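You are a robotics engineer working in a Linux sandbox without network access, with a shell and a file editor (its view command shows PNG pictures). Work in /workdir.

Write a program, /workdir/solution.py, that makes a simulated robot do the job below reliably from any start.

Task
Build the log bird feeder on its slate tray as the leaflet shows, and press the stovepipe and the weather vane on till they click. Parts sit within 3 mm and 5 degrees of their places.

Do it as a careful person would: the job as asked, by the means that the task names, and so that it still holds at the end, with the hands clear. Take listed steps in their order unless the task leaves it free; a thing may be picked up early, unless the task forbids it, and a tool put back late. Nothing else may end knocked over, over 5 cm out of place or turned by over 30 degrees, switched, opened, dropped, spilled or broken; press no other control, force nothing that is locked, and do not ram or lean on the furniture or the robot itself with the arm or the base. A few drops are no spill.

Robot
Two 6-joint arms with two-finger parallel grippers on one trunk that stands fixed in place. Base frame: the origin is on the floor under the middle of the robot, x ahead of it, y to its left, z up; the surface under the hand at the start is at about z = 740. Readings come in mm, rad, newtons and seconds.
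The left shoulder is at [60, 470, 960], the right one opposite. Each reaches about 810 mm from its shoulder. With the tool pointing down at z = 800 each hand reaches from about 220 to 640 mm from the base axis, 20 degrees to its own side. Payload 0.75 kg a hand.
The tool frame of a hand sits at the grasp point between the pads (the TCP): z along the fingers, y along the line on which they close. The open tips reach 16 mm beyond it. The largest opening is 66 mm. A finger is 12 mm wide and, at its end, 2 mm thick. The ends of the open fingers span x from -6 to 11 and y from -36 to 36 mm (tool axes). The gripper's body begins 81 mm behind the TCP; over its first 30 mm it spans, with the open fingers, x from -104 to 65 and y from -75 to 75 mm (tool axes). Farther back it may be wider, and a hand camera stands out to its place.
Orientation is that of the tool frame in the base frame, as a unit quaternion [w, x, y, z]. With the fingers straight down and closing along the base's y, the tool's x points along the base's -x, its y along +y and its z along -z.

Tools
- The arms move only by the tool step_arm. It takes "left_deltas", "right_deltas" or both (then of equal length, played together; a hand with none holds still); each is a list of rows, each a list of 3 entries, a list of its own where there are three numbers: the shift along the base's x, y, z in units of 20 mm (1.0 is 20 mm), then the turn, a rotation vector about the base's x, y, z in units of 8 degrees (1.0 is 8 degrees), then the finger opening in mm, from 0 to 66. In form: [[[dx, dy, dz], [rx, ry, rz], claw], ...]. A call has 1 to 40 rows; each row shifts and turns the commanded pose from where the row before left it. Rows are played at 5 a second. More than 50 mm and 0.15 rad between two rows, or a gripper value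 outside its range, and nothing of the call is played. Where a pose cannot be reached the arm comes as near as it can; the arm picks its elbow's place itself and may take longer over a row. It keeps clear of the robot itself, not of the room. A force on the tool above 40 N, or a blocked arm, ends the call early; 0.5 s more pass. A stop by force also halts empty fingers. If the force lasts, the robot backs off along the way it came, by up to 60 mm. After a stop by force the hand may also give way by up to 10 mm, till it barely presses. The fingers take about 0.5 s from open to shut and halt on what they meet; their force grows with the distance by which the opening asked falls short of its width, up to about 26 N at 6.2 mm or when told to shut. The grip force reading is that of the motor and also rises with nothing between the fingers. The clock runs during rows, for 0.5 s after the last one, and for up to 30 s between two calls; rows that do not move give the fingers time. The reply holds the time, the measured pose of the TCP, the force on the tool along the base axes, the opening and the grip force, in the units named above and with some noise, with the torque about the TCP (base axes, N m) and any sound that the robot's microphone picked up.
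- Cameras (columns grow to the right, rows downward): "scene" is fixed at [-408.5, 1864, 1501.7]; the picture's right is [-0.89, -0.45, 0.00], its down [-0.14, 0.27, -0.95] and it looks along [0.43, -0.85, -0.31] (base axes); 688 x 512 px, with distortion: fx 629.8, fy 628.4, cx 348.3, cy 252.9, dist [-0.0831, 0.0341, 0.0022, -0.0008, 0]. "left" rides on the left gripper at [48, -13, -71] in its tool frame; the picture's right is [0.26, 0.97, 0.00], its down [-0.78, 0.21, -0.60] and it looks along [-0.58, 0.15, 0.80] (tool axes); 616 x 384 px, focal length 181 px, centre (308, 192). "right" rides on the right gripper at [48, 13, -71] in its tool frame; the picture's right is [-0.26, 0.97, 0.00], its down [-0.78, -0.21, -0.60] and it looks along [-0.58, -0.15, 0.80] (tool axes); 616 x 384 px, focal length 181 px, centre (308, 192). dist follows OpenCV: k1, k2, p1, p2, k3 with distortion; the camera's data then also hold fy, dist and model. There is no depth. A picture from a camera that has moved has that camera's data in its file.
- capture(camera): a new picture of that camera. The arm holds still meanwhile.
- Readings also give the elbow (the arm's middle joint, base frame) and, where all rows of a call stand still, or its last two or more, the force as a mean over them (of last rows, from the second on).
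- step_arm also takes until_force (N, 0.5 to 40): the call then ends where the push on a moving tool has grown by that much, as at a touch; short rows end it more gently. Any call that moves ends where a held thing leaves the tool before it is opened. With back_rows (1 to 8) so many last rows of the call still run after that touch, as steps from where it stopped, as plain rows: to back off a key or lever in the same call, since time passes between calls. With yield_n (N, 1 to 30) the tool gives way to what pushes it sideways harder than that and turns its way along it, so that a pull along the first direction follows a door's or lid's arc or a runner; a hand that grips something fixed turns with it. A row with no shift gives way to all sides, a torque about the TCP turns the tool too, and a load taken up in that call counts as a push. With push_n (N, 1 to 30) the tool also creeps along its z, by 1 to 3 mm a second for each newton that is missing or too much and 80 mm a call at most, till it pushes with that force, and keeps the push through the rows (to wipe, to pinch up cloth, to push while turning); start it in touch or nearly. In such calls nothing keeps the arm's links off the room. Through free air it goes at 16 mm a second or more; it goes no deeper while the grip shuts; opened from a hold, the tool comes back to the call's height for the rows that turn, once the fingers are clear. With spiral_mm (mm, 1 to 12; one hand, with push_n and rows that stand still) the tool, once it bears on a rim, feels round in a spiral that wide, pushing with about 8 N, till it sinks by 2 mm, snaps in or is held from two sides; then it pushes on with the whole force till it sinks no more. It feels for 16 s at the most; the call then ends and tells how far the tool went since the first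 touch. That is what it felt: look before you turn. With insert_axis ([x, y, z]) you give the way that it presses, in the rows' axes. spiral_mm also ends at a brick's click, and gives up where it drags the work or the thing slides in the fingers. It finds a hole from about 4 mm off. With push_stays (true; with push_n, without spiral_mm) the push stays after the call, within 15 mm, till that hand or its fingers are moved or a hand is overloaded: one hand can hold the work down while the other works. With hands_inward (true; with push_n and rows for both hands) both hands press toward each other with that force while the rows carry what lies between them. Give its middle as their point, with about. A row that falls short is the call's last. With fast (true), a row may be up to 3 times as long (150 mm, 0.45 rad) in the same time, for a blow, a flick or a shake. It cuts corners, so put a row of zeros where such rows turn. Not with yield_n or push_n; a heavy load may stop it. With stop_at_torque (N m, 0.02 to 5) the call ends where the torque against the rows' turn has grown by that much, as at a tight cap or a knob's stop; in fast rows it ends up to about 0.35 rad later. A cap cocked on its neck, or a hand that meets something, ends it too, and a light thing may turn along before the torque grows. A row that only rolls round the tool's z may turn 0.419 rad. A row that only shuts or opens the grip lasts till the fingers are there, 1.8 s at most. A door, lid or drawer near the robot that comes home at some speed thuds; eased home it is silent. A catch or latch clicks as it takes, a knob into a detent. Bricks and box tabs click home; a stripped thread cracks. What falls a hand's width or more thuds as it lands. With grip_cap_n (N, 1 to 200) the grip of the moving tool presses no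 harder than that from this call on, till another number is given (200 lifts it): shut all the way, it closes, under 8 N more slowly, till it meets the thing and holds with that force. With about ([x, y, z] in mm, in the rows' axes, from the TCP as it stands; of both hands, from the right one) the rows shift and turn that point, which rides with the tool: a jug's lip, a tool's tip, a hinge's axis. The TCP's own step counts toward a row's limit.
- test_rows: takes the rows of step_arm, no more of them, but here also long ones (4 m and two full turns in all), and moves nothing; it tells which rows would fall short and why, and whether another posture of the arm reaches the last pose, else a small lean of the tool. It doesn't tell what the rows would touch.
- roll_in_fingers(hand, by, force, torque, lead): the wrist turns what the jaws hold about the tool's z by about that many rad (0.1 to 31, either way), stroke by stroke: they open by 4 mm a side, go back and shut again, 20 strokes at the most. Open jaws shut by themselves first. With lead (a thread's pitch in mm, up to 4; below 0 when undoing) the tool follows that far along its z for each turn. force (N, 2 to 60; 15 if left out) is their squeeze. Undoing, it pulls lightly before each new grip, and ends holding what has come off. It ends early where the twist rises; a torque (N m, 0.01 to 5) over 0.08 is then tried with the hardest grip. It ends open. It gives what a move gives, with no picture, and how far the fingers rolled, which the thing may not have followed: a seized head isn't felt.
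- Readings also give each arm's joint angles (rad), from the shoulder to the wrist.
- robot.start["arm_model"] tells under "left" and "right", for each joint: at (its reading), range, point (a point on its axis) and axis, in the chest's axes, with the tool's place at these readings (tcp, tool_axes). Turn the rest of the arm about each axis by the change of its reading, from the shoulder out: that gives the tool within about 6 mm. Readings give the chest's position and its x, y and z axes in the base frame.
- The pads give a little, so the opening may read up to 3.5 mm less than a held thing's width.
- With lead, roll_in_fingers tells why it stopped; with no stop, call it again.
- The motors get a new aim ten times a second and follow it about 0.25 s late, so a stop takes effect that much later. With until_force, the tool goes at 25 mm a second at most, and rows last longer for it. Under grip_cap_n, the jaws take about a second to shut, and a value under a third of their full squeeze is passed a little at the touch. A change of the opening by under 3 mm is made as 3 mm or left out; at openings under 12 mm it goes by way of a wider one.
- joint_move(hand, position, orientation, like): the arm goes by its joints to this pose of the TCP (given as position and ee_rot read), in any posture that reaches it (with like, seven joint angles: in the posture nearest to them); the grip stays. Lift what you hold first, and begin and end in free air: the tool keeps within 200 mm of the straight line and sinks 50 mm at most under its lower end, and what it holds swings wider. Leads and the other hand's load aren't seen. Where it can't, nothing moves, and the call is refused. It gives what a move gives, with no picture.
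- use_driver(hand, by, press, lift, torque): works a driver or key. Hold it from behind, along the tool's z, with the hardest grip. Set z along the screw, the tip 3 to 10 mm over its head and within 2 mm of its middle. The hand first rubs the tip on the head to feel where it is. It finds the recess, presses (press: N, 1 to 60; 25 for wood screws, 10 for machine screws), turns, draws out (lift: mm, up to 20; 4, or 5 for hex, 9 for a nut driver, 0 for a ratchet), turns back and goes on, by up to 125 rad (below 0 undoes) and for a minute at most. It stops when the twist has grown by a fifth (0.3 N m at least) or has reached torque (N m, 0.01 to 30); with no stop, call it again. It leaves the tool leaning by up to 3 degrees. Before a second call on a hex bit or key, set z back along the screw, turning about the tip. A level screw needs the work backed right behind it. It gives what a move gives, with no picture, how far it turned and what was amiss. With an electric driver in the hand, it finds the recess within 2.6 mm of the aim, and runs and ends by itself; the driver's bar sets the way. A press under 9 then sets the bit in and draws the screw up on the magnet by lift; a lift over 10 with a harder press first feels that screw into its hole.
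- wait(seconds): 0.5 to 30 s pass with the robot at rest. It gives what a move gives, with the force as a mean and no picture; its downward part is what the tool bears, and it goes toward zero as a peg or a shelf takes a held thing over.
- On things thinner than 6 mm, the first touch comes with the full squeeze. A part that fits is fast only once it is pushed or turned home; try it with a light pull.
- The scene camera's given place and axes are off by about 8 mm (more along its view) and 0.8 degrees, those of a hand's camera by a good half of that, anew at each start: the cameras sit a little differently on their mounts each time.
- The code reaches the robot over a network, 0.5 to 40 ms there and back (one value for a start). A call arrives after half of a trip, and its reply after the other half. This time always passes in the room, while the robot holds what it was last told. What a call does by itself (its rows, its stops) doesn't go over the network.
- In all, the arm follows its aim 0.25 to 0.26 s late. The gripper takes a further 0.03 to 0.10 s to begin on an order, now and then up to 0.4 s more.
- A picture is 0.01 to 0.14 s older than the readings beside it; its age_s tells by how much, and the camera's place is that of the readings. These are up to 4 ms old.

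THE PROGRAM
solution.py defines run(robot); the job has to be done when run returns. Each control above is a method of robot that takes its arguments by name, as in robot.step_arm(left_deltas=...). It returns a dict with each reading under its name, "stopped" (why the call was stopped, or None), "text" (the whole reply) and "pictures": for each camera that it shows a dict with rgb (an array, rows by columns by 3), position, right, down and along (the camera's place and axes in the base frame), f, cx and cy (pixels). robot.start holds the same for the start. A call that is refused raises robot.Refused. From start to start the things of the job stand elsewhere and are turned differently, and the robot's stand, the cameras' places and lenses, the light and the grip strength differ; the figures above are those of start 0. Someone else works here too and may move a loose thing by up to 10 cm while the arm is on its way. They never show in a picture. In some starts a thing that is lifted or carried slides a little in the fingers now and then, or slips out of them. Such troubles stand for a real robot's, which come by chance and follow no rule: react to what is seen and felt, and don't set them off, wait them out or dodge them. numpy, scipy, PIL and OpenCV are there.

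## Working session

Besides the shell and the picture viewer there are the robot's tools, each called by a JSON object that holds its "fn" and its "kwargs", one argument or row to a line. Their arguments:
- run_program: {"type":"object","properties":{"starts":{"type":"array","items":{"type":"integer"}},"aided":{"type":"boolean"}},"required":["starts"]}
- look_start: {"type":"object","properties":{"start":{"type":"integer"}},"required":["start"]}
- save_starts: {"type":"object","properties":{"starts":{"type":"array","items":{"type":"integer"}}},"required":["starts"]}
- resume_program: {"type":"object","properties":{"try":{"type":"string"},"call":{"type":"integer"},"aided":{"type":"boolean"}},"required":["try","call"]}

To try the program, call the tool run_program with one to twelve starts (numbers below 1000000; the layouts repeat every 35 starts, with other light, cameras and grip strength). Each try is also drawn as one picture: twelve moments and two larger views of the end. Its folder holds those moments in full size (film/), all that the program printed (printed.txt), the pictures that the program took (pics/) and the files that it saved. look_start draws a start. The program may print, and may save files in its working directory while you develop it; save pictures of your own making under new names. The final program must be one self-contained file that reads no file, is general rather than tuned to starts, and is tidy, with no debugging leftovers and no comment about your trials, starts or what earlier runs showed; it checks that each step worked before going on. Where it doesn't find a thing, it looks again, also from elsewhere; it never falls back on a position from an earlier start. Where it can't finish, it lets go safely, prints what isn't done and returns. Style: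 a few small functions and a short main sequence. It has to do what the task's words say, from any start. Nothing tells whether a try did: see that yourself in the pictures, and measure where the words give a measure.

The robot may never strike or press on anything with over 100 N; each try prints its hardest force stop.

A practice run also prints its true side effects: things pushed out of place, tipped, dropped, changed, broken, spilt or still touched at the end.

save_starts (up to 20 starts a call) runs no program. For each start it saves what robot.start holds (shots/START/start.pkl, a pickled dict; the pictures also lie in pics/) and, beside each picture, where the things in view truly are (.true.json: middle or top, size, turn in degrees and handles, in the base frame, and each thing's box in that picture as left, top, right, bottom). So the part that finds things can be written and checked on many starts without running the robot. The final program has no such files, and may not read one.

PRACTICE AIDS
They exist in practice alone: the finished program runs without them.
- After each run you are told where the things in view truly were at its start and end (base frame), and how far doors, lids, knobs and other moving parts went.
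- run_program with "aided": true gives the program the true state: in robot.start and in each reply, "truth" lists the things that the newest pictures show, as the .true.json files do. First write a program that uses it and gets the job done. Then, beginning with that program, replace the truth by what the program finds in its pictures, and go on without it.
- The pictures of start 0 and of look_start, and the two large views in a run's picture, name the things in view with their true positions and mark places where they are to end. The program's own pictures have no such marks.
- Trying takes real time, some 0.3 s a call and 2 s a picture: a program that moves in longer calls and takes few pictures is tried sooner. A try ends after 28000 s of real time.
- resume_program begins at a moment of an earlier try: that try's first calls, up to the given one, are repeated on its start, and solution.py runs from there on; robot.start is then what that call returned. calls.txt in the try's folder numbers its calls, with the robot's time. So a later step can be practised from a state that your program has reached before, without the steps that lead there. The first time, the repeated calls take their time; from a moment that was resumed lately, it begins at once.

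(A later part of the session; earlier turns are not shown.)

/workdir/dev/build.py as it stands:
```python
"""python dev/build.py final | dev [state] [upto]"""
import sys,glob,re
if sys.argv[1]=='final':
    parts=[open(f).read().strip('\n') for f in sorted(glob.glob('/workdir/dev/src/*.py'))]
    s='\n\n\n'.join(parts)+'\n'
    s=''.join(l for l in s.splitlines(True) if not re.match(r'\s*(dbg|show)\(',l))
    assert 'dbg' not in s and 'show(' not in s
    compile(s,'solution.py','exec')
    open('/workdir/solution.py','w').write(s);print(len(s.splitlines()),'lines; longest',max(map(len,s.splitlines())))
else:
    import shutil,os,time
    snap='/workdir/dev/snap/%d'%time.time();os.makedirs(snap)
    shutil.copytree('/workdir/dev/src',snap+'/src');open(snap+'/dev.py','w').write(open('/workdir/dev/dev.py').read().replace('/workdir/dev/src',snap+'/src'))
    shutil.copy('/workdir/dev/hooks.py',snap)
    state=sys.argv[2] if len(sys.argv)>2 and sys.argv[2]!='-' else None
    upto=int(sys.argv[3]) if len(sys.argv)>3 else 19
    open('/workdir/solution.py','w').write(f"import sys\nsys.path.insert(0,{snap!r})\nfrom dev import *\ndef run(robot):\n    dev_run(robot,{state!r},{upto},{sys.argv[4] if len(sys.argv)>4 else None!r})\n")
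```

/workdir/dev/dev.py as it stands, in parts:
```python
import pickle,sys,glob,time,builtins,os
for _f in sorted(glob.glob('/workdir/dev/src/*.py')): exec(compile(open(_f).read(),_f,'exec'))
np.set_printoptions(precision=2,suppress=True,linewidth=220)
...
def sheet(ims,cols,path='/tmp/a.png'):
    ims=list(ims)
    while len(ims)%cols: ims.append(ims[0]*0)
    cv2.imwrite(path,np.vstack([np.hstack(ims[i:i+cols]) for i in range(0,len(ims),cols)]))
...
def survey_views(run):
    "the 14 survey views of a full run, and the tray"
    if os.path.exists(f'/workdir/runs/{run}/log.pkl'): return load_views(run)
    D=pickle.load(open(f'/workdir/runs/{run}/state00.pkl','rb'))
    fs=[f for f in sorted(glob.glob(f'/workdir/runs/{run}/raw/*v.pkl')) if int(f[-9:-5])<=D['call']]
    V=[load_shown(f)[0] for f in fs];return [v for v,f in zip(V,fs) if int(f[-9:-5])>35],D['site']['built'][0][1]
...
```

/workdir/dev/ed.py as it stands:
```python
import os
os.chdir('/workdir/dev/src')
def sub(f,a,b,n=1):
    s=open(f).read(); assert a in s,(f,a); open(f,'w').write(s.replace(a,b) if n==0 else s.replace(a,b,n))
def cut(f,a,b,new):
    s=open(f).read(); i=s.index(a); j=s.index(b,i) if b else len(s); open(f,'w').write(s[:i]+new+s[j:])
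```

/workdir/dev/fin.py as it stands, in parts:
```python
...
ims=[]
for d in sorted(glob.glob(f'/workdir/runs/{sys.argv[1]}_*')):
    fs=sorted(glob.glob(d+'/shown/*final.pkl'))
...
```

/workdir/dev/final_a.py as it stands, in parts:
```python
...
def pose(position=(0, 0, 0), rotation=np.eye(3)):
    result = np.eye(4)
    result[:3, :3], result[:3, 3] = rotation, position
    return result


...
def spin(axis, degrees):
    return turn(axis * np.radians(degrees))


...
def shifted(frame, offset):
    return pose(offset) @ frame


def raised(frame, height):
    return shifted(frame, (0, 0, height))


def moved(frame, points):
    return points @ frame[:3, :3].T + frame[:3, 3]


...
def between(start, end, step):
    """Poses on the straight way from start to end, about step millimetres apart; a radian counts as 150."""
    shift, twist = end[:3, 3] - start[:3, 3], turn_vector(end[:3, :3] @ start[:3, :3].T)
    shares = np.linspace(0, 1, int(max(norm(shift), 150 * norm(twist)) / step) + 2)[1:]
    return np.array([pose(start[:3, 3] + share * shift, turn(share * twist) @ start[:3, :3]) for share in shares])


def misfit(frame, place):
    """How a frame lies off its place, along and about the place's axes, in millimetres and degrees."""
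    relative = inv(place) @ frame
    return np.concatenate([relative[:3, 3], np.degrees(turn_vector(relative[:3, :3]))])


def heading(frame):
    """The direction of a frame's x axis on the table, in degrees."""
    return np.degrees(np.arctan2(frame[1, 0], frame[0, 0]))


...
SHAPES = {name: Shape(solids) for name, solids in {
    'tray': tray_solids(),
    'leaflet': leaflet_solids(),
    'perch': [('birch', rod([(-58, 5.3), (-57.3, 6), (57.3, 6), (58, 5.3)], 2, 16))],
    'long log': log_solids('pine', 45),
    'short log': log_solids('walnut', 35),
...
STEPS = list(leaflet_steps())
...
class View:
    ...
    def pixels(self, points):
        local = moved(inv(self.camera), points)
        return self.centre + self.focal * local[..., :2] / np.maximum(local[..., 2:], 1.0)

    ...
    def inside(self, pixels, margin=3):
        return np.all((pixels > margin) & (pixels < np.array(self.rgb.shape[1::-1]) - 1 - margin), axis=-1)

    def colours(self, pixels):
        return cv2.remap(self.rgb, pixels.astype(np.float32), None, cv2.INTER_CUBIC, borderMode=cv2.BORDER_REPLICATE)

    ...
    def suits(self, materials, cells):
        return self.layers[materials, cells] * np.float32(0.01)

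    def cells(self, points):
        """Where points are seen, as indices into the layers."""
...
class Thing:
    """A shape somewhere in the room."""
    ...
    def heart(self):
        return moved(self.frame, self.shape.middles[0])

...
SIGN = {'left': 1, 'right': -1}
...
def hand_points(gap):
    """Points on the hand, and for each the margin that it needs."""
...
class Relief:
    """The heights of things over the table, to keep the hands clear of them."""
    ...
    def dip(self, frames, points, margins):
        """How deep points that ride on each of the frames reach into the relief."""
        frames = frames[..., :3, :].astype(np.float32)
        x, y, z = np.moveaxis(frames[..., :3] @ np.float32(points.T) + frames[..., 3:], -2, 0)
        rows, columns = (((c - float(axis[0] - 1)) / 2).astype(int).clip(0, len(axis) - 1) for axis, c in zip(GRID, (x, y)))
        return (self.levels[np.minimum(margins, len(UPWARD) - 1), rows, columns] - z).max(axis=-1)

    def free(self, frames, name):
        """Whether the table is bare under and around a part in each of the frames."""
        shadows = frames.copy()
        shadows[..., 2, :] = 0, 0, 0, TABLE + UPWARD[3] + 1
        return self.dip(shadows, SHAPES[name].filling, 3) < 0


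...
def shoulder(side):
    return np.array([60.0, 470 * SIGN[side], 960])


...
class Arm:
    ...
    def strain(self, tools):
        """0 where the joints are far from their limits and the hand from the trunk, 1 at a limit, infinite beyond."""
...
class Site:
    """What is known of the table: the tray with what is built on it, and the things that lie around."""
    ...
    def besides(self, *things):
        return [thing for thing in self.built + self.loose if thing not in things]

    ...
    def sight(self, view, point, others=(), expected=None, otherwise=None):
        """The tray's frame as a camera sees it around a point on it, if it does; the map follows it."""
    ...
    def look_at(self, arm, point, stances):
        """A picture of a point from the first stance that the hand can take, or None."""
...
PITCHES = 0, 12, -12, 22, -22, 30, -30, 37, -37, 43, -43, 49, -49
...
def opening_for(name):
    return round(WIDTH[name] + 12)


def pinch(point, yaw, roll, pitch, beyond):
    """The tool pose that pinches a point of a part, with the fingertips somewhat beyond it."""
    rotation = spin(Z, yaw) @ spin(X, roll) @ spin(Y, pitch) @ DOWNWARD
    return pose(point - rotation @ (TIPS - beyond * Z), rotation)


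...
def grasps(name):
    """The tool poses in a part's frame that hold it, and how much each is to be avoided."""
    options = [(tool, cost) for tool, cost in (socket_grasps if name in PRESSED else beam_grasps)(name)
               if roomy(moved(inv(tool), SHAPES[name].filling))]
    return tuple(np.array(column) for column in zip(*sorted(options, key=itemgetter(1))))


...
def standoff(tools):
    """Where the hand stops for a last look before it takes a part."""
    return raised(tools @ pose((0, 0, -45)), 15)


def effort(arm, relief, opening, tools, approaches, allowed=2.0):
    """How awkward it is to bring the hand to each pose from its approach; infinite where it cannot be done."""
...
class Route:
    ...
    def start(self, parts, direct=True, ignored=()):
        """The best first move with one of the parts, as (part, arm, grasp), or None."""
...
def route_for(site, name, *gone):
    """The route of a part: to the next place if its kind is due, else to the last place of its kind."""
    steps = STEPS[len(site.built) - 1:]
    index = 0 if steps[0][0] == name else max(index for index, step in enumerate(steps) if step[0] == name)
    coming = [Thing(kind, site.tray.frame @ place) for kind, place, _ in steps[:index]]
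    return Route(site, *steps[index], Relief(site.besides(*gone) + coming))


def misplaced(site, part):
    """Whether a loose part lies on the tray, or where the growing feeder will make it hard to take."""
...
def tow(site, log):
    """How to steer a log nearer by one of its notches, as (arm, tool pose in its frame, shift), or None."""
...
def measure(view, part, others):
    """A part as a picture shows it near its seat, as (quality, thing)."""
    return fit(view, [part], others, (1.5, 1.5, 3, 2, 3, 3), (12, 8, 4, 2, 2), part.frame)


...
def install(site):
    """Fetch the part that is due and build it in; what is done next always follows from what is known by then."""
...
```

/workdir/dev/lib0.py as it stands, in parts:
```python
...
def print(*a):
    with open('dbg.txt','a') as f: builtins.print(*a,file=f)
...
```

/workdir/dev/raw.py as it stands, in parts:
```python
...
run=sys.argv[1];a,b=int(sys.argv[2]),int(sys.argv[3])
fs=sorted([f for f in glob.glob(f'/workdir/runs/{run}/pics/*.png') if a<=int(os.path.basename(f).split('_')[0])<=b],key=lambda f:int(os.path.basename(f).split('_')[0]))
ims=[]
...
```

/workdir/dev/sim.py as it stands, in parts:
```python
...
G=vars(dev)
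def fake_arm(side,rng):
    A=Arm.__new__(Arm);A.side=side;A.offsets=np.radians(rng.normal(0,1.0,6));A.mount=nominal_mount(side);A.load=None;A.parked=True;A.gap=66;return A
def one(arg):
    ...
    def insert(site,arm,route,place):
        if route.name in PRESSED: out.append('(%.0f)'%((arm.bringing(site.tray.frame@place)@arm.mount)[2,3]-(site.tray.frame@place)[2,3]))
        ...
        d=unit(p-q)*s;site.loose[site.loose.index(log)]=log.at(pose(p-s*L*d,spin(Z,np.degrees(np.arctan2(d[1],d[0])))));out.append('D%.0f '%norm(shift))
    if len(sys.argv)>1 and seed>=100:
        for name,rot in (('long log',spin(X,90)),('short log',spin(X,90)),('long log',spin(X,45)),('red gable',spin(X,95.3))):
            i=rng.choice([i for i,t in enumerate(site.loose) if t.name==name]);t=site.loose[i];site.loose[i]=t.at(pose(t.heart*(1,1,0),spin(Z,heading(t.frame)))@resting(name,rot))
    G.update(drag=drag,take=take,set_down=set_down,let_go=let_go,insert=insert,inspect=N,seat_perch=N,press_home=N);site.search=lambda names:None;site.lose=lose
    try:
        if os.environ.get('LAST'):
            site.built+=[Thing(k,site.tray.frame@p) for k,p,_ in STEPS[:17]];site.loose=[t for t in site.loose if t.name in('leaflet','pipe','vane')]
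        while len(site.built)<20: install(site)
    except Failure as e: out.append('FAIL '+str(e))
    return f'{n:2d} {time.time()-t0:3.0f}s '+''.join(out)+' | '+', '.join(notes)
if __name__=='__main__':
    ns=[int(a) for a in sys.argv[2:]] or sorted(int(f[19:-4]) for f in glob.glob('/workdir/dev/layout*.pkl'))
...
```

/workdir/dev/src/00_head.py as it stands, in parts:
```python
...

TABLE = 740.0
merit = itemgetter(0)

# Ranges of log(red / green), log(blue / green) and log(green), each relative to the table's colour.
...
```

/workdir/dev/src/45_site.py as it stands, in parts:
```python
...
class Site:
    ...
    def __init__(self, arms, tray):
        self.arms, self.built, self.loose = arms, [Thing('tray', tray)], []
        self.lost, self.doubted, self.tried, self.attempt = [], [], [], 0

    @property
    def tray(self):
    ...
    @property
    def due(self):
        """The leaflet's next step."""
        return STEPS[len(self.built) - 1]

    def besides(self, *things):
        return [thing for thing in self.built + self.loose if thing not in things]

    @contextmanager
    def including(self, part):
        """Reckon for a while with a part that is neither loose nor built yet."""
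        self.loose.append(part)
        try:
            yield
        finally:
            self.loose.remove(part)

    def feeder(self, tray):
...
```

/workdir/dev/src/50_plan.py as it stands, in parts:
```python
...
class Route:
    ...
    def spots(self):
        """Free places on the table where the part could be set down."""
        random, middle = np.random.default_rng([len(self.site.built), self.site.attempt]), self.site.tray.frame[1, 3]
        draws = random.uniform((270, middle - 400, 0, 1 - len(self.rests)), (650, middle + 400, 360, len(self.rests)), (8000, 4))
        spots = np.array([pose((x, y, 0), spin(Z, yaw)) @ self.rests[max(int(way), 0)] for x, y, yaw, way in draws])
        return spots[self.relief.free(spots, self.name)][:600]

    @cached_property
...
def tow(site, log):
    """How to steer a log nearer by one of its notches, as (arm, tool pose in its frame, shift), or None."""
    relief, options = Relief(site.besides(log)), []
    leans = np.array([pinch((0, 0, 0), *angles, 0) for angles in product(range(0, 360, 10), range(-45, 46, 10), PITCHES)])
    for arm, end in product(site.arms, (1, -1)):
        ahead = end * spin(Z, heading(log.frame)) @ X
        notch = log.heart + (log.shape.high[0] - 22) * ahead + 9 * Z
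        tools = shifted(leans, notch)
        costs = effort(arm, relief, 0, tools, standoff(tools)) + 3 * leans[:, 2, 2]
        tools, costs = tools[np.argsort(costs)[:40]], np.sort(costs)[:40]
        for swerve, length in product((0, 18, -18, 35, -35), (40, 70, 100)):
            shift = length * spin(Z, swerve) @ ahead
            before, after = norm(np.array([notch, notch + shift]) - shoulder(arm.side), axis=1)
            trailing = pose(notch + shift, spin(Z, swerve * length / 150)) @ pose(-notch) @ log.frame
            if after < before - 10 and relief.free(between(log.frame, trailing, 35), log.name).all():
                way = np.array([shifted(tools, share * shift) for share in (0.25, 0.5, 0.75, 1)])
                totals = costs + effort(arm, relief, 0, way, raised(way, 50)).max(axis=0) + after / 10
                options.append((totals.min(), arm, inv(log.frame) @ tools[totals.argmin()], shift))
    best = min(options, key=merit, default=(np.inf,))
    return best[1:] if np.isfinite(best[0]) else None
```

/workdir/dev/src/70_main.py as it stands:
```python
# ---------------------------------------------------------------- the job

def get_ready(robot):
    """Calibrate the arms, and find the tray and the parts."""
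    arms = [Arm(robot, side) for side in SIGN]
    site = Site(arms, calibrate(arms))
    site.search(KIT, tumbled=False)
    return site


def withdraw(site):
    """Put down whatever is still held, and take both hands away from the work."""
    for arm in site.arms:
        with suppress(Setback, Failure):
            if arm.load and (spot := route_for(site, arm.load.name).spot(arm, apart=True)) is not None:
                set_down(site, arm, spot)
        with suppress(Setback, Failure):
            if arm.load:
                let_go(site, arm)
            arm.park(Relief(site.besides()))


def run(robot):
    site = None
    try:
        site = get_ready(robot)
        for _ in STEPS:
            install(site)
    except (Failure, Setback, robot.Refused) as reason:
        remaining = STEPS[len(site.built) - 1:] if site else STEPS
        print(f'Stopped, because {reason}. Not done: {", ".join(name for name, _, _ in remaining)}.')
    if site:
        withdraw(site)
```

View /tmp/a.png

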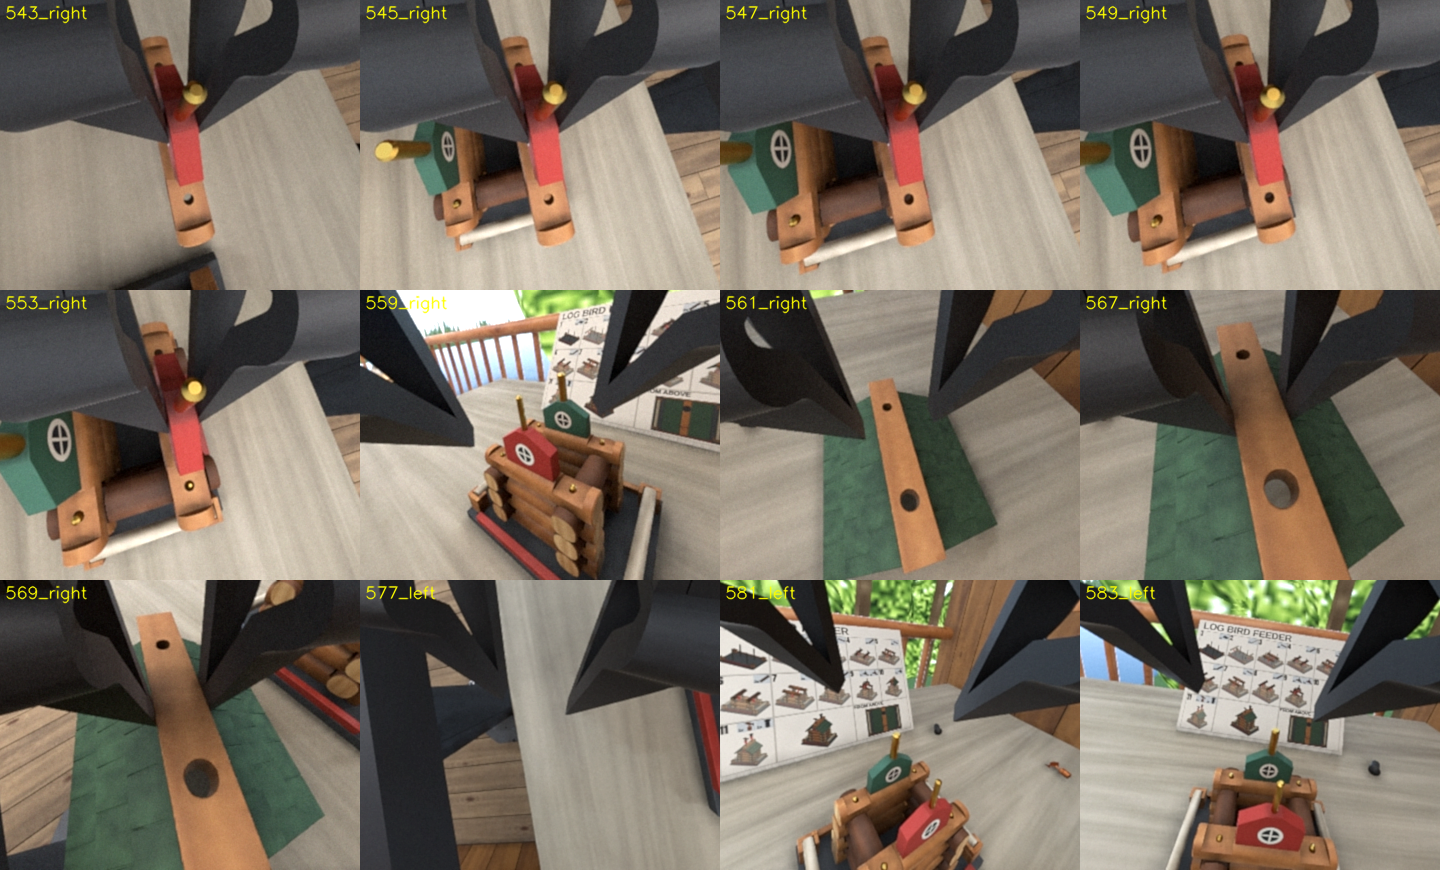

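```bash
cd /workdir; cat > /tmp/v3.py <<'E'
import sys; sys.path.insert(0,'/workdir/dev')
from dev import *
ims=[]
for run in ['045_start3520','045_start3518','045_start3522','043_start2029','043_start2034','044_start3012']:
    V,tray=survey_views(run)
    xs,ys=np.arange(100,1000,3.),np.arange(-750,750,3.)
    P=np.stack([*np.meshgrid(xs,ys,indexing='ij'),np.full((len(xs),len(ys)),740.)],-1)
    best=np.full(P.shape[:2],1e9);im=np.zeros((*P.shape[:2],3),np.uint8)
    for v in V:
        px=v.pixels(P);ok=(v.suits(0,v.cells(P))>=0)&v.inside(px);d=np.where(ok,norm(P-v.camera[:3,3],axis=-1),1e9)
        m=d<best;im[m]=np.clip(v.colours(px)*1.2,0,255)[m][:,::-1];best=np.minimum(best,d)
    tx,ty=tray[:2,3]
    for dx in (-250,-200,200,300): cv2.line(im,(0,int((tx+dx-100)/3)),(20,int((tx+dx-100)/3)),(0,255,255));cv2.line(im,(240,int((tx+dx-100)/3)),(260,int((tx+dx-100)/3)),(0,255,255))
    for dy in (-500,-400,400,500): cv2.line(im,(int((ty+dy+750)/3),100),(int((ty+dy+750)/3),130),(0,255,255))
    im=np.ascontiguousarray(im[::-1,::-1]);cv2.putText(im,f'{run[9:]} tray {tx:.0f} {ty:.0f}',(5,18),0,.55,(0,255,255),1,cv2.LINE_AA);ims.append(im)
sheet(ims,3)
E
python /tmp/v3.py; python - <<'E'
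import pickle,glob,numpy as np
R=[]
for n in range(35):
    L=pickle.load(open(f'/workdir/dev/layout{n}.pkl','rb'));t=L[0][1][:2,3];lf=[f for k,f in L if k=='leaflet'][0][:2,3]
    P=np.array([f[:2,3] for k,f in L[1:] if k!='leaflet'])-t
    print(n,t.round(),'leaflet',(lf-t).round(),'min',P.min(0).round(),'max',P.max(0).round())
E
```

```text
0 [503.  -1.] leaflet [ 185. -135.] min [-188. -476.] max [154. 488.]
1 [499.   2.] leaflet [ 196. -185.] min [-201. -265.] max [208. 418.]
2 [452.  54.] leaflet [ 210. -112.] min [-196. -355.] max [187. 397.]
3 [453. -55.] leaflet [ 222. -132.] min [-209. -441.] max [262. 397.]
4 [459. -50.] leaflet [ 238. -158.] min [-208. -444.] max [276. 472.]
5 [457.  45.] leaflet [195. -66.] min [-228. -412.] max [202. 400.]
6 [459.  50.] leaflet [ 242. -175.] min [-224. -410.] max [212. 478.]
7 [500.  -4.] leaflet [ 178. -135.] min [-193. -649.] max [213. 484.]
8 [456.  44.] leaflet [225. -73.] min [-214. -359.] max [242. 421.]
9 [467. -94.] leaflet [208. -51.] min [-203. -417.] max [182. 471.]
10 [457.  -4.] leaflet [ 225. -134.] min [-201. -386.] max [310. 392.]
11 [509.   1.] leaflet [191. -34.] min [-189. -365.] max [198. 533.]
12 [506.  -2.] leaflet [ 238. -199.] min [-206. -371.] max [212. 413.]
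13 [453. 149.] leaflet [ 238. -119.] min [-207. -492.] max [229. 448.]
14 [457. -97.] leaflet [ 238. -146.] min [-204. -458.] max [223. 513.]
15 [ 460. -146.] leaflet [238. -58.] min [-207. -418.] max [174. 410.]
16 [457. -46.] leaflet [214. -79.] min [-206. -279.] max [243. 406.]
17 [463.   8.] leaflet [ 219. -150.] min [-182. -391.] max [201. 455.]
18 [453.  52.] leaflet [ 227. -139.] min [-193. -382.] max [243. 426.]
19 [460. -60.] leaflet [ 193. -133.] min [-204. -433.] max [182. 489.]
20 [505.  51.] leaflet [ 218. -127.] min [-196. -420.] max [197. 409.]
21 [505.  51.] leaflet [ 236. -123.] min [-200. -363.] max [209. 459.]
22 [456. -48.] leaflet [ 229. -158.] min [-217. -434.] max [199. 412.]
23 [454.  50.] leaflet [ 205. -161.] min [-203. -407.] max [227. 411.]
24 [459.  48.] leaflet [ 202. -161.] min [-165. -499.] max [218. 475.]
25 [453.  48.] leaflet [ 245. -138.] min [-215. -422.] max [157. 446.]
26 [458. -53.] leaflet [205. -95.] min [-191. -444.] max [302. 463.]
27 [502.  -5.] leaflet [ 199. -143.] min [-223. -332.] max [172. 489.]
28 [461.  48.] leaflet [ 234. -106.] min [-188. -350.] max [296. 440.]
29 [507.  -5.] leaflet [ 221. -119.] min [-268. -551.] max [193. 500.]
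30 [450.  -4.] leaflet [ 213. -179.] min [-194. -337.] max [232. 448.]
31 [455.  51.] leaflet [ 103. -199.] min [-208. -395.] max [255. 390.]
32 [505.  -1.] leaflet [237. -94.] min [-205. -477.] max [202. 428.]
33 [452.  50.] leaflet [ 208. -173.] min [-214. -355.] max [283. 455.]
34 [409. -52.] leaflet [ 202. -233.] min [-201. -410.] max [303. 405.]
```

View /tmp/a.png

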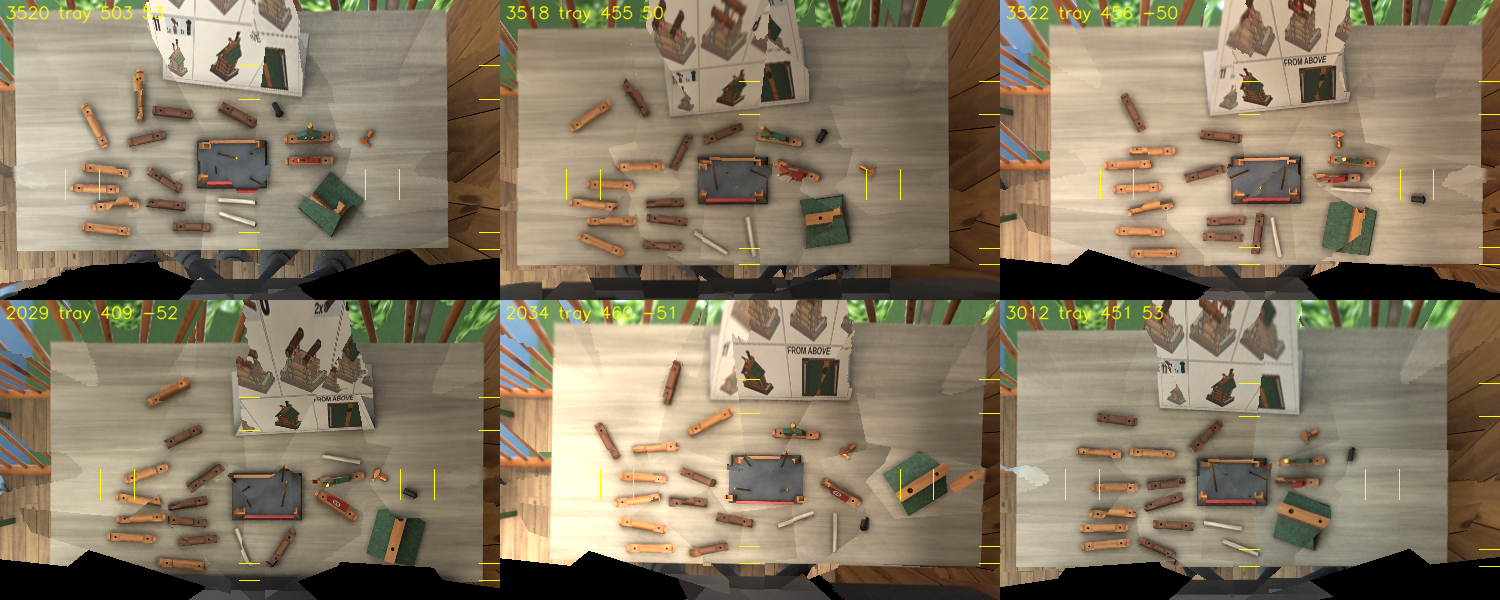

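```bash
cd /workdir/dev; cat > e_.py <<'E'
from ed import *
sub('45_site.py','''        self.lost, self.doubted, self.tried, self.attempt = [], [], [], 0
''','''        self.lost, self.doubted, self.tried, self.attempt = [], [], [], 0
        self.edge = tray[0, 3] - FOREGROUND
''')
sub('45_site.py','''    @contextmanager
    def including''','''    def on_table(self, frames, name, margin):
        """Whether a part in each of the frames keeps this far from the table's near edge."""
        return (frames[:, 0, :3] @ SHAPES[name].corners.T + frames[:, 0, 3:]).min(axis=1) > self.edge + margin

    @contextmanager
    def including''')
sub('00_head.py','TABLE = 740.0\n','TABLE = 740.0\nFOREGROUND = 250  # the depth of the table before the middle of the tray\n')
sub('50_plan.py',"        return spots[self.relief.free(spots, self.name)][:600]\n","        return spots[self.relief.free(spots, self.name) & self.site.on_table(spots, self.name, 35)][:600]\n")
sub('50_plan.py',"""            if after < before - 10 and relief.free(between(log.frame, trailing, 35), log.name).all():
""","""            track = between(log.frame, trailing, 35)
            if after < before - 10 and relief.free(track, log.name).all() and site.on_table(track, log.name, 0)[-1]:
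""")
E
python e_.py; cd /workdir; cat > dev/ends.py <<'E'
import sys,glob,cv2,numpy as np,os
ims=[]
for d in sorted(glob.glob(f'/workdir/runs/{sys.argv[1]}_*')):
    a=cv2.imread(sorted(glob.glob(d+'/film/*.png'))[-1]);h,w=a.shape[:2]
    a=cv2.resize(a[int(.3*h):int(.62*h),int(.38*w):int(.62*w)],(330,330),interpolation=cv2.INTER_CUBIC)
    f=max(glob.glob(d+'/pics/*.png'),key=lambda f:int(os.path.basename(f).split('_')[0]))
    b=cv2.resize(cv2.imread(f)[20:260,168:448][::-1,::-1],(385,330),interpolation=cv2.INTER_CUBIC)
    im=np.clip(np.hstack([a*1.6,b*1.2]),0,255).astype(np.uint8);cv2.putText(im,d.split('start')[-1],(5,18),0,.55,(0,255,255),1,cv2.LINE_AA);ims.append(im)
while len(ims)%2: ims.append(ims[0]*0)
cv2.imwrite('/tmp/a.png',np.vstack([np.hstack(ims[i:i+2]) for i in range(0,len(ims),2)]))
E
python dev/ends.py 046;  OMP_NUM_THREADS=1 python dev/sim.py 2 | cut -c1-150; rm -f dbg.txt
```

```text
 0  19s p g>p[11.0/3.3]>p l l s s l l s s l l s s g r R I(96) v>v(59)  | 
 1  22s p p l l s s l l s s l l[10.4/4.1] s s[14.2/8.4]>s g r R I(96) v[18.7/5.3]>v>v(104)  | 
 2  13s p p l l s s l l s s l l s s g r R I(90) v[14.3/3.1]>v>v(104)  | 
 3  21s s[8.4/1.3]>p p[8.2/3.1]>p l>l l s s l l s s l l s s[11.8/4.4]>s g r R I(96) v>v(92)  | 
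 4  21s p p>p l l s s l l s s l l[16.2/4.8]^l s>s s g r R I(97) v[11.9/1.1]>v>v(82)  | 
 5  13s p p[9.3/4.0] l l s s l l s s l l s s g r R I(81) v>v(104)  | 
 6  13s p p l l s s l l s s l l s s g r R>R I(97) v>v(104)  | 
 7  21s p p>p l l s s l l s s l l s>s s[9.6/4.1]>s g r R I(96) v[9.1/1.9]>v(104)  | 
 8  14s p p l l s s l l s s l l s s g r R I(96) v[15.8/4.3]>v>v(104)  | 
 9  30s p p l>l l s s l>l l s>s s l>l l s>s s[16.1/8.1]>s g r R I(96) v>v(92)  | 
10  18s p p[10.3/2.1]>p l l s s l l s s l l[14.3/6.9]>l s s g r R I(96) v>v(103)  | 
11  18s p p[17.2/8.0]>p l l s s l l s s l l s s[9.2/4.0] g r R I(97) v[13.9/2.3]>v>v(104)  | 
12  14s p p l l s s l l s s l l s s g r R I[11.7/5.3]>I(96) v>v(104)  | 
13  14s p p l l s s l l s s l l s s g>g r R I(90) v>v(82)  | 
14  26s p p l>l l s s l>l l s s l>l l s s[16.0/9.1]>s g r R I(96) v[13.6/3.1]>v>v(92)  | 
15  36s p p l[8.2/0.0]>l>l l[8.6/0.0]>l s s l>l l s s l>l l>l s>s s[11.3/4.1]>s g r R I(96) v[13.8/3.3]>v>v(92)  | 
16  23s p p[10.0/4.1]>p l l s s l l s>s s l l s>s s g r R I(97) v[16.1/5.3]>v>v(82)  | 
17  18s p p l l s s l l s s l l s s[9.6/2.1]>s g r R I(80) v[14.3/3.1]>v>v(103)  | 
18  11s p p l l s s l l s s l l s s[8.6/2.7] g r R I(90) v>v(104)  | 
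19  20s p p l l s s l l s s l l s[11.0/6.4]>s s[12.6/6.8]>s g r R I(97) v>v(92)  | 
20  41s p p l l s s l l s s l l s[9.6/4.1]>s FAIL unreachable short log [650.  39. 752.] | 
21  16s p p>p l l s s l l s s l l s s[9.0/4.1] g>g r R[9.4/3.4] I(96) v[10.5/1.9]>v(82)  | 
22  18s p p>p l l s s l l s s l l s s g r R I(96) v[14.9/4.3]>v>v(82)  | 
23  16s p p l l s s l l s s l l s s[15.3/9.1]>s g r R I[12.4/5.1]>I(96) v>v(104)  | 
24  13s p p[9.9/2.2] l l s s l l s s l l s s g r R I(96) v[13.3/1.7]>v>v(104)  | 
25  11s p p l l s s l l s s l l s s g r R I(97) v>v(104)  | 
26  27s p p[10.0/3.2]>p l>l l s s l l s>s s l l s>s s[13.5/6.5]>s g r R I[11.0/4.3]>I(96) v>v(82)  | 
27  18s p p l l s s l l s s l l s s g r R I(96) v[13.8/1.9]>v>v(104)  | 
28  13s p p[11.5/3.4] l l s s l l s s l l[9.0/2.7] s s g r R>R I(96) v[8.3/1.9]>v(104)  | 
29  23s p p l l s s l l s>s s l l s>s s>s g r R>R I(97) v>v(59)  | 
30  13s p p l l s s l l s s l l s s g r R I(97) v[8.2/1.9]>v(100)  | 
31  13s p p l l s s l l s s l l s s g r R>R I(96) v>v(104)  | 
32  21s p p l l s s l l s s l l s>s s[13.1/6.6]>s g r R I(97) v[9.3/1.9]>v(104)  | 
33  20s p p l l s s l l s s l l s[11.6/4.2]>s s[11.4/5.9]>s g r R I(96) v[26.0/10.7]>v[8.4/2.6]>v(104)  | 
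34  16s p p l l s s l l s s l[8.8/2.7] l[11.5/6.5]>l s s g r R I(96) v>v(92)  | 
```

View /tmp/a.png

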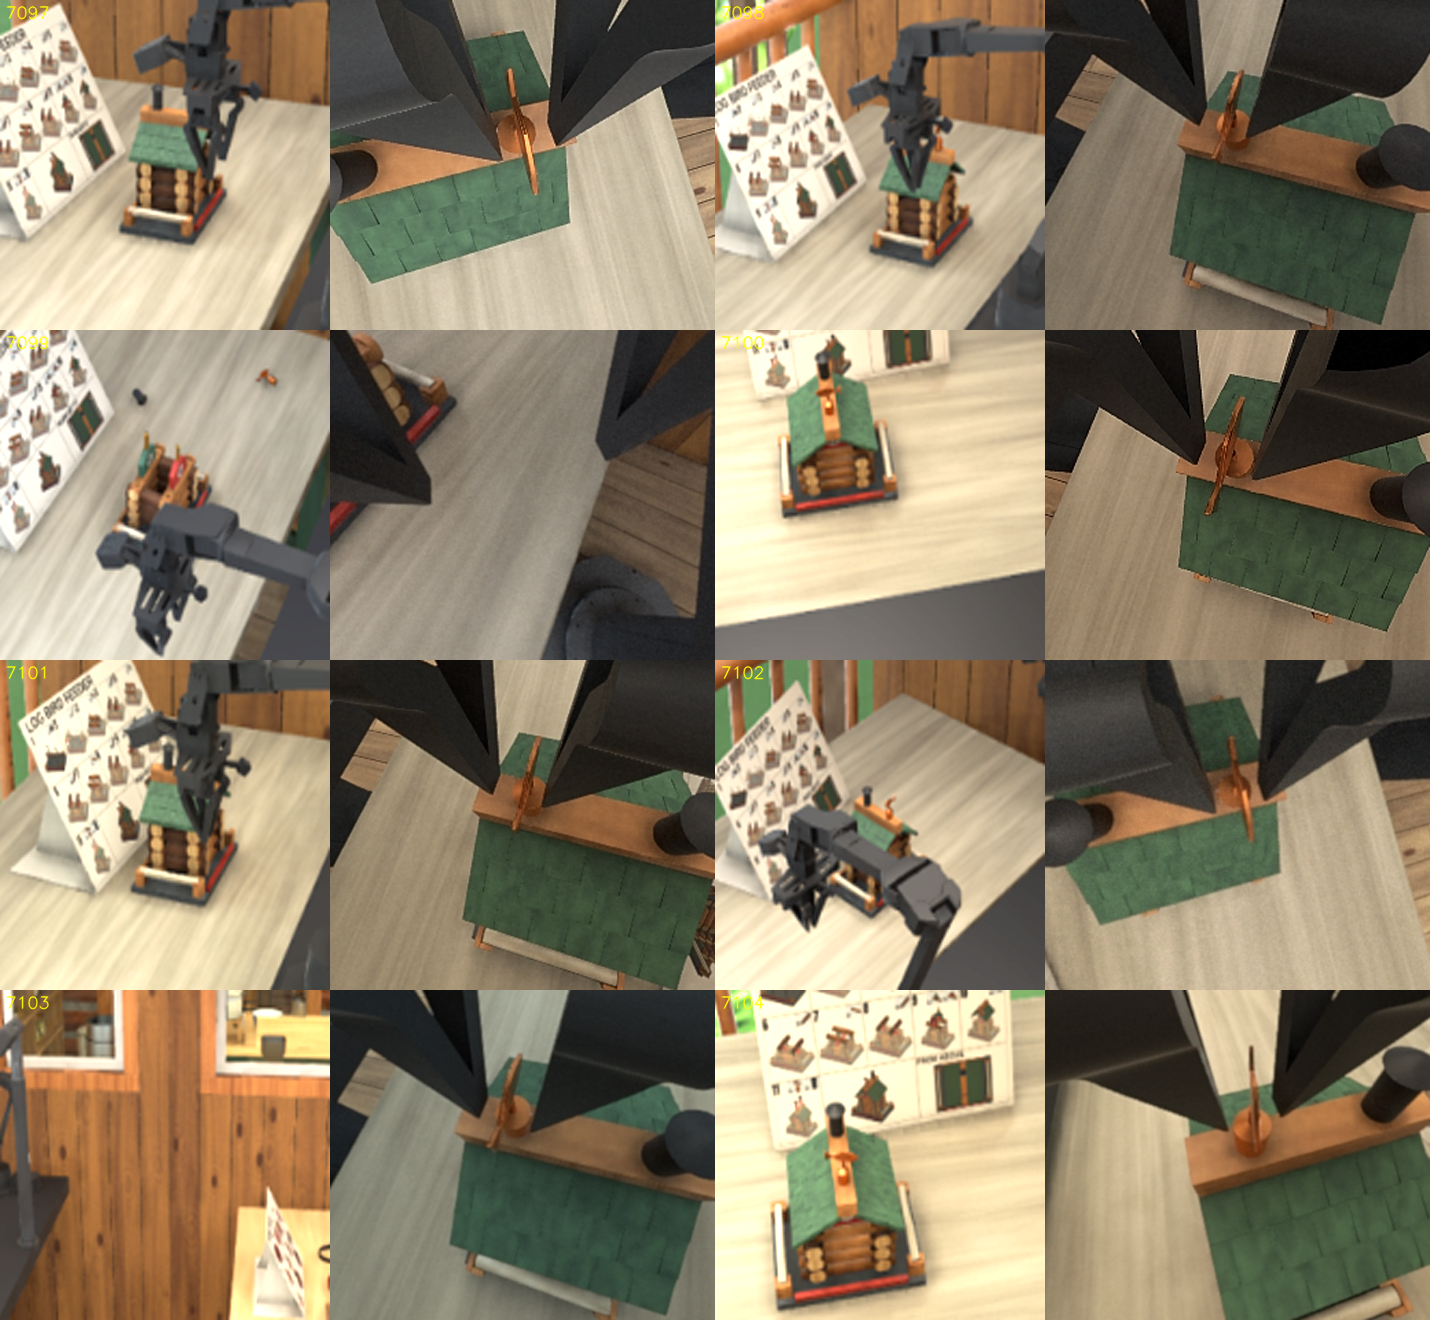

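```bash
cd /workdir; for s in 3 4 5 6; do OMP_NUM_THREADS=1 python dev/sim.py $s 20 21| cut -c1-150; done; cat > /tmp/v4.py <<'E'
import sys; sys.path.insert(0,'/workdir/dev')
sys.argv=['x','2']
from sim import *
rng=np.random.default_rng([20,2]);L=[Thing(*t) for t in pickle.load(open('/workdir/dev/layout20.pkl','rb'))]
site=Site([fake_arm(s,rng) for s in SIGN],L[0].frame);site.loose=L[1:]
print([np.degrees(a.offsets) for a in site.arms])
log=min(site.loose,key=lambda t:norm(t.heart[:2]-(650,39)));print(log.heart,heading(log.frame))
G['dbg']=print
print(misplaced(site,log))
held,costs=grasps(log.name);tools=log.frame@held
for k in (0,4,8,12,13):
  F=[Thing(kind,site.tray.frame@p) for kind,p,_ in STEPS[:k]]
  for T in (site.besides(log),[t for t in site.besides() if t.name in('tray','leaflet')]):
    print(k,[(effort(a,Relief(T+F),opening_for(log.name),tools,standoff(tools))+costs).min().round(1) for a in site.arms])
print(route_for(site,log.name,log).start([log],direct=False) is not None, tow(site,log))
E
python /tmp/v4.py; rm -f dbg.txt; head -30 runs/045_start3520/dbg.txt | grep -E "start|drag|STEP"
```

```text
20  42s D40 p p l l s s l l s s l l s[9.0/2.2]>D100 s s g r R I[19.8/10.9](102) v>v(103)  | 
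21  19s p p>p l l s s l l s s l l s s[8.8/4.1] g>g r R[9.4/3.4] I(96) v[15.5/1.1]>v>v(70)  | 
20  42s D40 p p l l s s l l s s l l s[9.6/4.1]>D100 s s g r R[8.1/2.6] I[16.5/7.3](102) v>v(103)  | 
21  17s p p>p l l s s l l s s l l s s[8.9/4.1] g>g r R[9.5/3.4] I(96) v[10.5/1.9]>v(82)  | 
20  43s D40 p p l l s s l l s s l l s[9.4/2.2]>D100 s s g r R I[19.8/10.9](102) v>v(103)  | 
21  20s p p>p l l s s l l s s l l s s[8.8/4.1] g>g r R[9.6/3.4] I(96) v[15.6/1.1]>v>v(70)  | 
20  44s D40 p p l l s s l l s s l l s[9.3/2.2]>D100 s s g r R I[15.7/6.5](101) v>v(103)  | 
21  17s p p>p l l s s l l s s l l s s[8.8/4.1] g>g r R[9.9/3.4] I(96) v[10.5/1.9]>v(82)  | 
[array([-1.16, -1.02,  0.9 ,  1.78,  0.46,  1.  ]), array([-0.69,  0.59,  0.37, -0.01, -1.32, -0.2 ])]
[649.53  39.42 751.69] 62.5297622179957
True
0 [np.float64(inf), np.float64(inf)]
0 [np.float64(inf), np.float64(inf)]
4 [np.float64(inf), np.float64(inf)]
4 [np.float64(inf), np.float64(inf)]
8 [np.float64(inf), np.float64(inf)]
8 [np.float64(inf), np.float64(inf)]
12 [np.float64(inf), np.float64(inf)]
12 [np.float64(inf), np.float64(inf)]
13 [np.float64(inf), np.float64(inf)]
13 [np.float64(inf), np.float64(inf)]
  start short log [649.53  39.42 751.69] left cost inf grasp 0.0 direct
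False None
STEP 0 perch call 64 t 196 cpu 33
  start short log [646.9 40.9 750.7] left cost inf grasp 0.0 direct
    dragged [-5.2 39.7 0.0] [0.6 -0.2 1.9 -0.2 -0.5 -0.1]
  start perch [339.6 33.9 745.7] right cost 1.0 grasp 0.1 direct
STEP 1 perch call 91 t 271 cpu 40
```

```bash
cd /workdir; cat >> /tmp/v4.py <<'E'
relief=Relief(site.besides(log))
print([(t.name,t.heart.round()) for t in site.besides(log) if norm(t.heart-log.heart)<220])
leans = np.array([pinch((0, 0, 0), *angles, 0) for angles in product(range(0, 360, 10), range(-45, 46, 10), PITCHES)])
for arm, end in product(site.arms, (1, -1)):
    ahead = end * spin(Z, heading(log.frame)) @ X
    notch = log.heart + (log.shape.high[0] - 22) * ahead + 9 * Z
    tools = shifted(leans, notch)
    costs = effort(arm, relief, 0, tools, standoff(tools)) + 3 * leans[:, 2, 2]
    print(arm.side,end,notch.round(),np.isfinite(costs).sum(),np.isfinite(arm.strain(tools)).sum(),(np.isfinite(arm.strain(tools))&np.isfinite(arm.strain(standoff(tools)))).sum())
    tools, costs = tools[np.argsort(costs)[:40]], np.sort(costs)[:40]
    if np.isinf(costs.min()): continue
    for swerve, length in product((0, 18, -18, 35, -35,50), (25,40, 70, 100)):
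        shift = length * spin(Z, swerve) @ ahead
        before, after = norm(np.array([notch, notch + shift]) - shoulder(arm.side), axis=1)
        trailing = pose(notch + shift, spin(Z, swerve * length / 150)) @ pose(-notch) @ log.frame
        way = np.array([shifted(tools, share * shift) for share in (0.25, 0.5, 0.75, 1)])
        if after<before-5: print('  ',swerve,length,round(before-after),relief.free(between(log.frame, trailing, 35), log.name),(costs + effort(arm, relief, 0, way, raised(way, 50)).max(axis=0)).min())
E
python /tmp/v4.py | tail -n +15; rm -f dbg.txt
```

```text
False None
[('tray', array([505.,  51., 754.])), ('leaflet', array([749., -57., 781.])), ('short log', array([657., 228., 752.])), ('pipe', array([667., -89., 751.]))]
left 1 [666.  71. 761.] 2 182 157
   18 25 9 [ True] inf
   18 40 15 [ True  True] inf
   18 70 25 [ True False] inf
   18 100 33 [ True False False] inf
   35 25 16 [ True] inf
   35 40 25 [ True  True] inf
   35 70 42 [ True False] inf
   35 100 59 [ True False False] inf
   50 25 20 [ True] inf
   50 40 32 [ True] inf
   50 70 55 [ True  True] inf
   50 100 77 [ True  True False] inf
left -1 [633.   8. 761.] 0 49 22
right 1 [666.  71. 761.] 0 0 0
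right -1 [633.   8. 761.] 0 27 3
```

```bash
cd /workdir; cat > /tmp/v5.py <<'E'
import sys; sys.path.insert(0,'/workdir/dev')
sys.argv=['x','2']
from sim import *
rng=np.random.default_rng([20,2]);L=[Thing(*t) for t in pickle.load(open('/workdir/dev/layout20.pkl','rb'))]
site=Site([fake_arm(s,rng) for s in SIGN],L[0].frame);site.loose=L[1:]
log=min(site.loose,key=lambda t:norm(t.heart[:2]-(650,39)));arm=site.arms[0]
A=np.array(list(product(range(0, 360, 10), range(-45, 46, 10), PITCHES+(55,-55,62,-62))))
leans = np.array([pinch((0, 0, 0), *a, 0) for a in A])
notch=log.heart + (log.shape.high[0] - 22) * spin(Z, heading(log.frame)) @ X + 9 * Z
tools=shifted(leans,notch);ok=np.isfinite(arm.strain(tools))&np.isfinite(arm.strain(standoff(tools)))&(tools[:,2,2]<-.3)
tools,A=tools[ok],A[ok];print(len(A))
P,M=hand_points(0)
near=[t for t in site.besides(log) if norm(t.heart-log.heart)<220]
D=np.array([Relief(T).dip(tools,P,M) for T in [[]]+[[t] for t in near]]).T
print([t.name for t in near])
for i in np.argsort(D.max(1))[:14]: print(A[i],tools[i,:3,2].round(2),D[i].round())
E
python /tmp/v5.py; rm -f dbg.txt; sed -n 1,58p dev/src/25_search.py
```

```text
251
['tray', 'leaflet', 'short log', 'pipe']
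[330 -15 -43] [ 0.5  -0.5  -0.71] [-19. -10. -19. -19. -19.]
[320   5 -43] [ 0.56 -0.39 -0.73] [-19.  -8. -19. -19. -19.]
[340 -35 -43] [ 0.5  -0.63 -0.6 ] [-11.   8. -11.  -1. -11.]
[330 -25 -49] [ 0.51 -0.62 -0.59] [-8.  8. -8.  0. -8.]
[350 -45 -37] [ 0.49 -0.66 -0.56] [-2. 10. -2.  5. -2.]
[ 10 -45 -22] [ 0.48 -0.58 -0.66] [-14.  10. -14. -10. -14.]
[300   5 -55] [ 0.45 -0.68 -0.57] [-8.  7. -8. 10. -8.]
[320 -25 -55] [ 0.47 -0.71 -0.52] [ 2. 11.  2.  7.  2.]
[230  45   0] [ 0.54 -0.45 -0.71] [-23.  14. -23. -23. -23.]
[ 40 -45   0] [ 0.45 -0.54 -0.71] [-23.  14. -23. -23. -23.]
[240  45 -12] [ 0.5  -0.53 -0.69] [-20.  15. -20. -16. -20.]
[330 -35 -49] [ 0.47 -0.7  -0.54] [-2.  2. -2. 16. -2.]
[340 -45 -43] [ 0.46 -0.72 -0.52] [ 4.  9.  4. 16.  4.]
[320  -5 -43] [ 0.48 -0.49 -0.73] [-19.  16. -19. -19. -19.]
# ---------------------------------------------------------------- searching

GRID = np.arange(0, 1000, 2.0), np.arange(-900, 900, 2.0)
SIDEWAYS, UPWARD = (2, 4, 8, 14, 24), (-2, 0, 6, 13, 22)  # five margins of clearance, from tight to wide


class Thing:
    """A shape somewhere in the room."""

    def __init__(self, name, frame):
        self.name, self.shape, self.frame = name, SHAPES[name], frame

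    def __iter__(self):
        return iter((self.shape, self.frame))

    @property
    def heart(self):
        return moved(self.frame, self.shape.middles[0])

    def holds(self, points, margin):
        local = moved(inv(self.frame), points)
        return np.all((local > self.shape.low - margin) & (local < self.shape.high + margin), axis=-1)

    def at(self, frame):
        return Thing(self.name, frame)

    @cached_property
    def stamp(self):
        """The thing's window in the grid, and its heights there as widened by each margin."""
        corners = moved(self.frame, self.shape.corners)
        rows, columns = (slice(*np.searchsorted(axis, (c.min() - 28, c.max() + 28))) for axis, c in zip(GRID, corners.T))
        heights = from_above(self, GRID[0][rows], GRID[1][columns])[0].astype(np.float32)
        discs = (cv2.getStructuringElement(cv2.MORPH_ELLIPSE, (radius + 1,) * 2) for radius in SIDEWAYS)
        return np.s_[:, rows, columns], np.array([cv2.dilate(heights, kernel) for kernel in discs])


def resting(name, rotation=np.eye(3)):
    """The pose of a part that lies on the table, with its first solid over the origin."""
    x, y, _ = rotation @ SHAPES[name].middles[0]
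    return pose((-x, -y, TABLE - (SHAPES[name].corners @ rotation[2]).min()), rotation)


def way_of(thing):
    """Which of its ways of resting a part is nearest to."""
    return np.argmax([rotation[2] @ thing.frame[2, :3] for rotation in RESTS[thing.name]])


def from_above(thing, xs, ys):
    """The heights and materials of a thing over a grid."""
    eye = np.array([xs.mean() + 0.01, ys.mean() + 0.02, 20000])
    rays = np.stack(np.meshgrid(xs, ys, [TABLE], indexing='ij'), axis=-1).reshape(-1, 3) - eye
    depth, material = thing.shape.hit(moved(inv(thing.frame), eye), rays @ thing.frame[:3, :3])
    return (eye[2] + (TABLE - eye[2]) * depth.clip(0, 1)).reshape(len(xs), -1), material.reshape(len(xs), -1)


@cache
def pattern(name, way):
    """Points with their materials and weights: on a resting part as seen from above, and on a ring around it."""
```

```bash
cd /workdir/dev; cat > e_.py <<'E'
from ed import *
sub('50_plan.py',"""    leans = np.array([pinch((0, 0, 0), *angles, 0) for angles in product(range(0, 360, 10), range(-45, 46, 10), PITCHES)])
""","""    leans = np.array([pinch((0, 0, 0), *angles, 0) for angles in product(range(0, 360, 5), range(-45, 46, 6), range(-52, 53, 4))])
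""")
sub('50_plan.py',"product((0, 18, -18, 35, -35), (40, 70, 100))","product((0, 18, -18, 35, -35), (25, 40, 70, 100))")
sub('50_plan.py',"tools, costs = tools[np.argsort(costs)[:40]], np.sort(costs)[:40]","tools, costs = tools[np.argsort(costs)[:120]], np.sort(costs)[:120]")
sub('70_main.py','''def withdraw(site):''','''def review(site):
    """Look over the finished feeder, and report how the last parts sit on it."""
    arm, top = min(site.arms, key=lambda arm: arm.parked), STEPS[-3][1][:3, 3]
    view = site.look_at(arm, moved(site.tray.frame, top), product((220, 260, 300), (0,), (35, 20), (0, 20, -20)))
    if view and (tray := site.sight(view, top)) is not None:
        feeder = site.feeder(tray)
        for part in feeder[-3:]:
            quality, seen = measure(view, part, [other for other in feeder if other is not part])
            shift, twist = norm(misfit(seen.frame, part.frame).reshape(2, 3), axis=1)
            print(f'The {part.name}', f'sits {shift:.1f} mm and {twist:.1f} degrees off.' if quality > 0.3 else 'is not seen well.')


def withdraw(site):''')
sub('70_main.py','''            install(site)
    except''','''            install(site)
        with suppress(Setback, Failure):
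            review(site)
    except''')
E
python e_.py; cd /workdir; for s in 2 7 8 9; do OMP_NUM_THREADS=1 python dev/sim.py $s 20 26| cut -c1-150; done; rm -f dbg.txt
```

```text
20  27s D40 D25 p p l l s s l l s s l l s[9.6/4.1]>s s[12.3/6.1]>s g r R[8.2/2.6] I[16.4/7.3](102) v>v(103)  | 
26  28s p p[10.0/3.2]>p l>l l s s l l s>s s l l s>s s[13.5/6.5]>s g r R I[11.0/4.3]>I(96) v>v(82)  | 
20  27s D40 D25 p p l l s s l l s s l l s[9.3/2.2]>s s[12.0/6.1]>s g r R I[16.6/7.3](102) v>v(103)  | 
26  25s p p[10.0/3.2]>p l l s s l l s>s s l l s>s s[13.2/6.5]>s g r R I[11.0/4.3]>I(96) v>v(82)  | 
20  28s D40 D25 p p l l s s l l s s l l s[9.7/4.1]>s s[12.4/6.1]>s g>g r R I[20.9/11.6](94) v>v(103)  | 
26  24s p p[10.0/3.2]>p l l s s l l s>s s l l s>s s[12.5/6.5]>s g r R I[11.0/4.3]>I(96) v>v(82)  | 
20  25s D40 p p l l s s l l s s l l s[8.5/2.1]>s s[15.6/8.4]>s g r R I[19.9/10.9](102) v>v(103)  | 
26  26s p p[10.0/3.2]>p l l s s l l s>s s l l s>s s[12.8/6.5]>s g r R I[11.0/4.3]>I(96) v>v(82)  | 
```

```bash
cd /workdir; python dev/build.py dev
```

```text
(no output)
```

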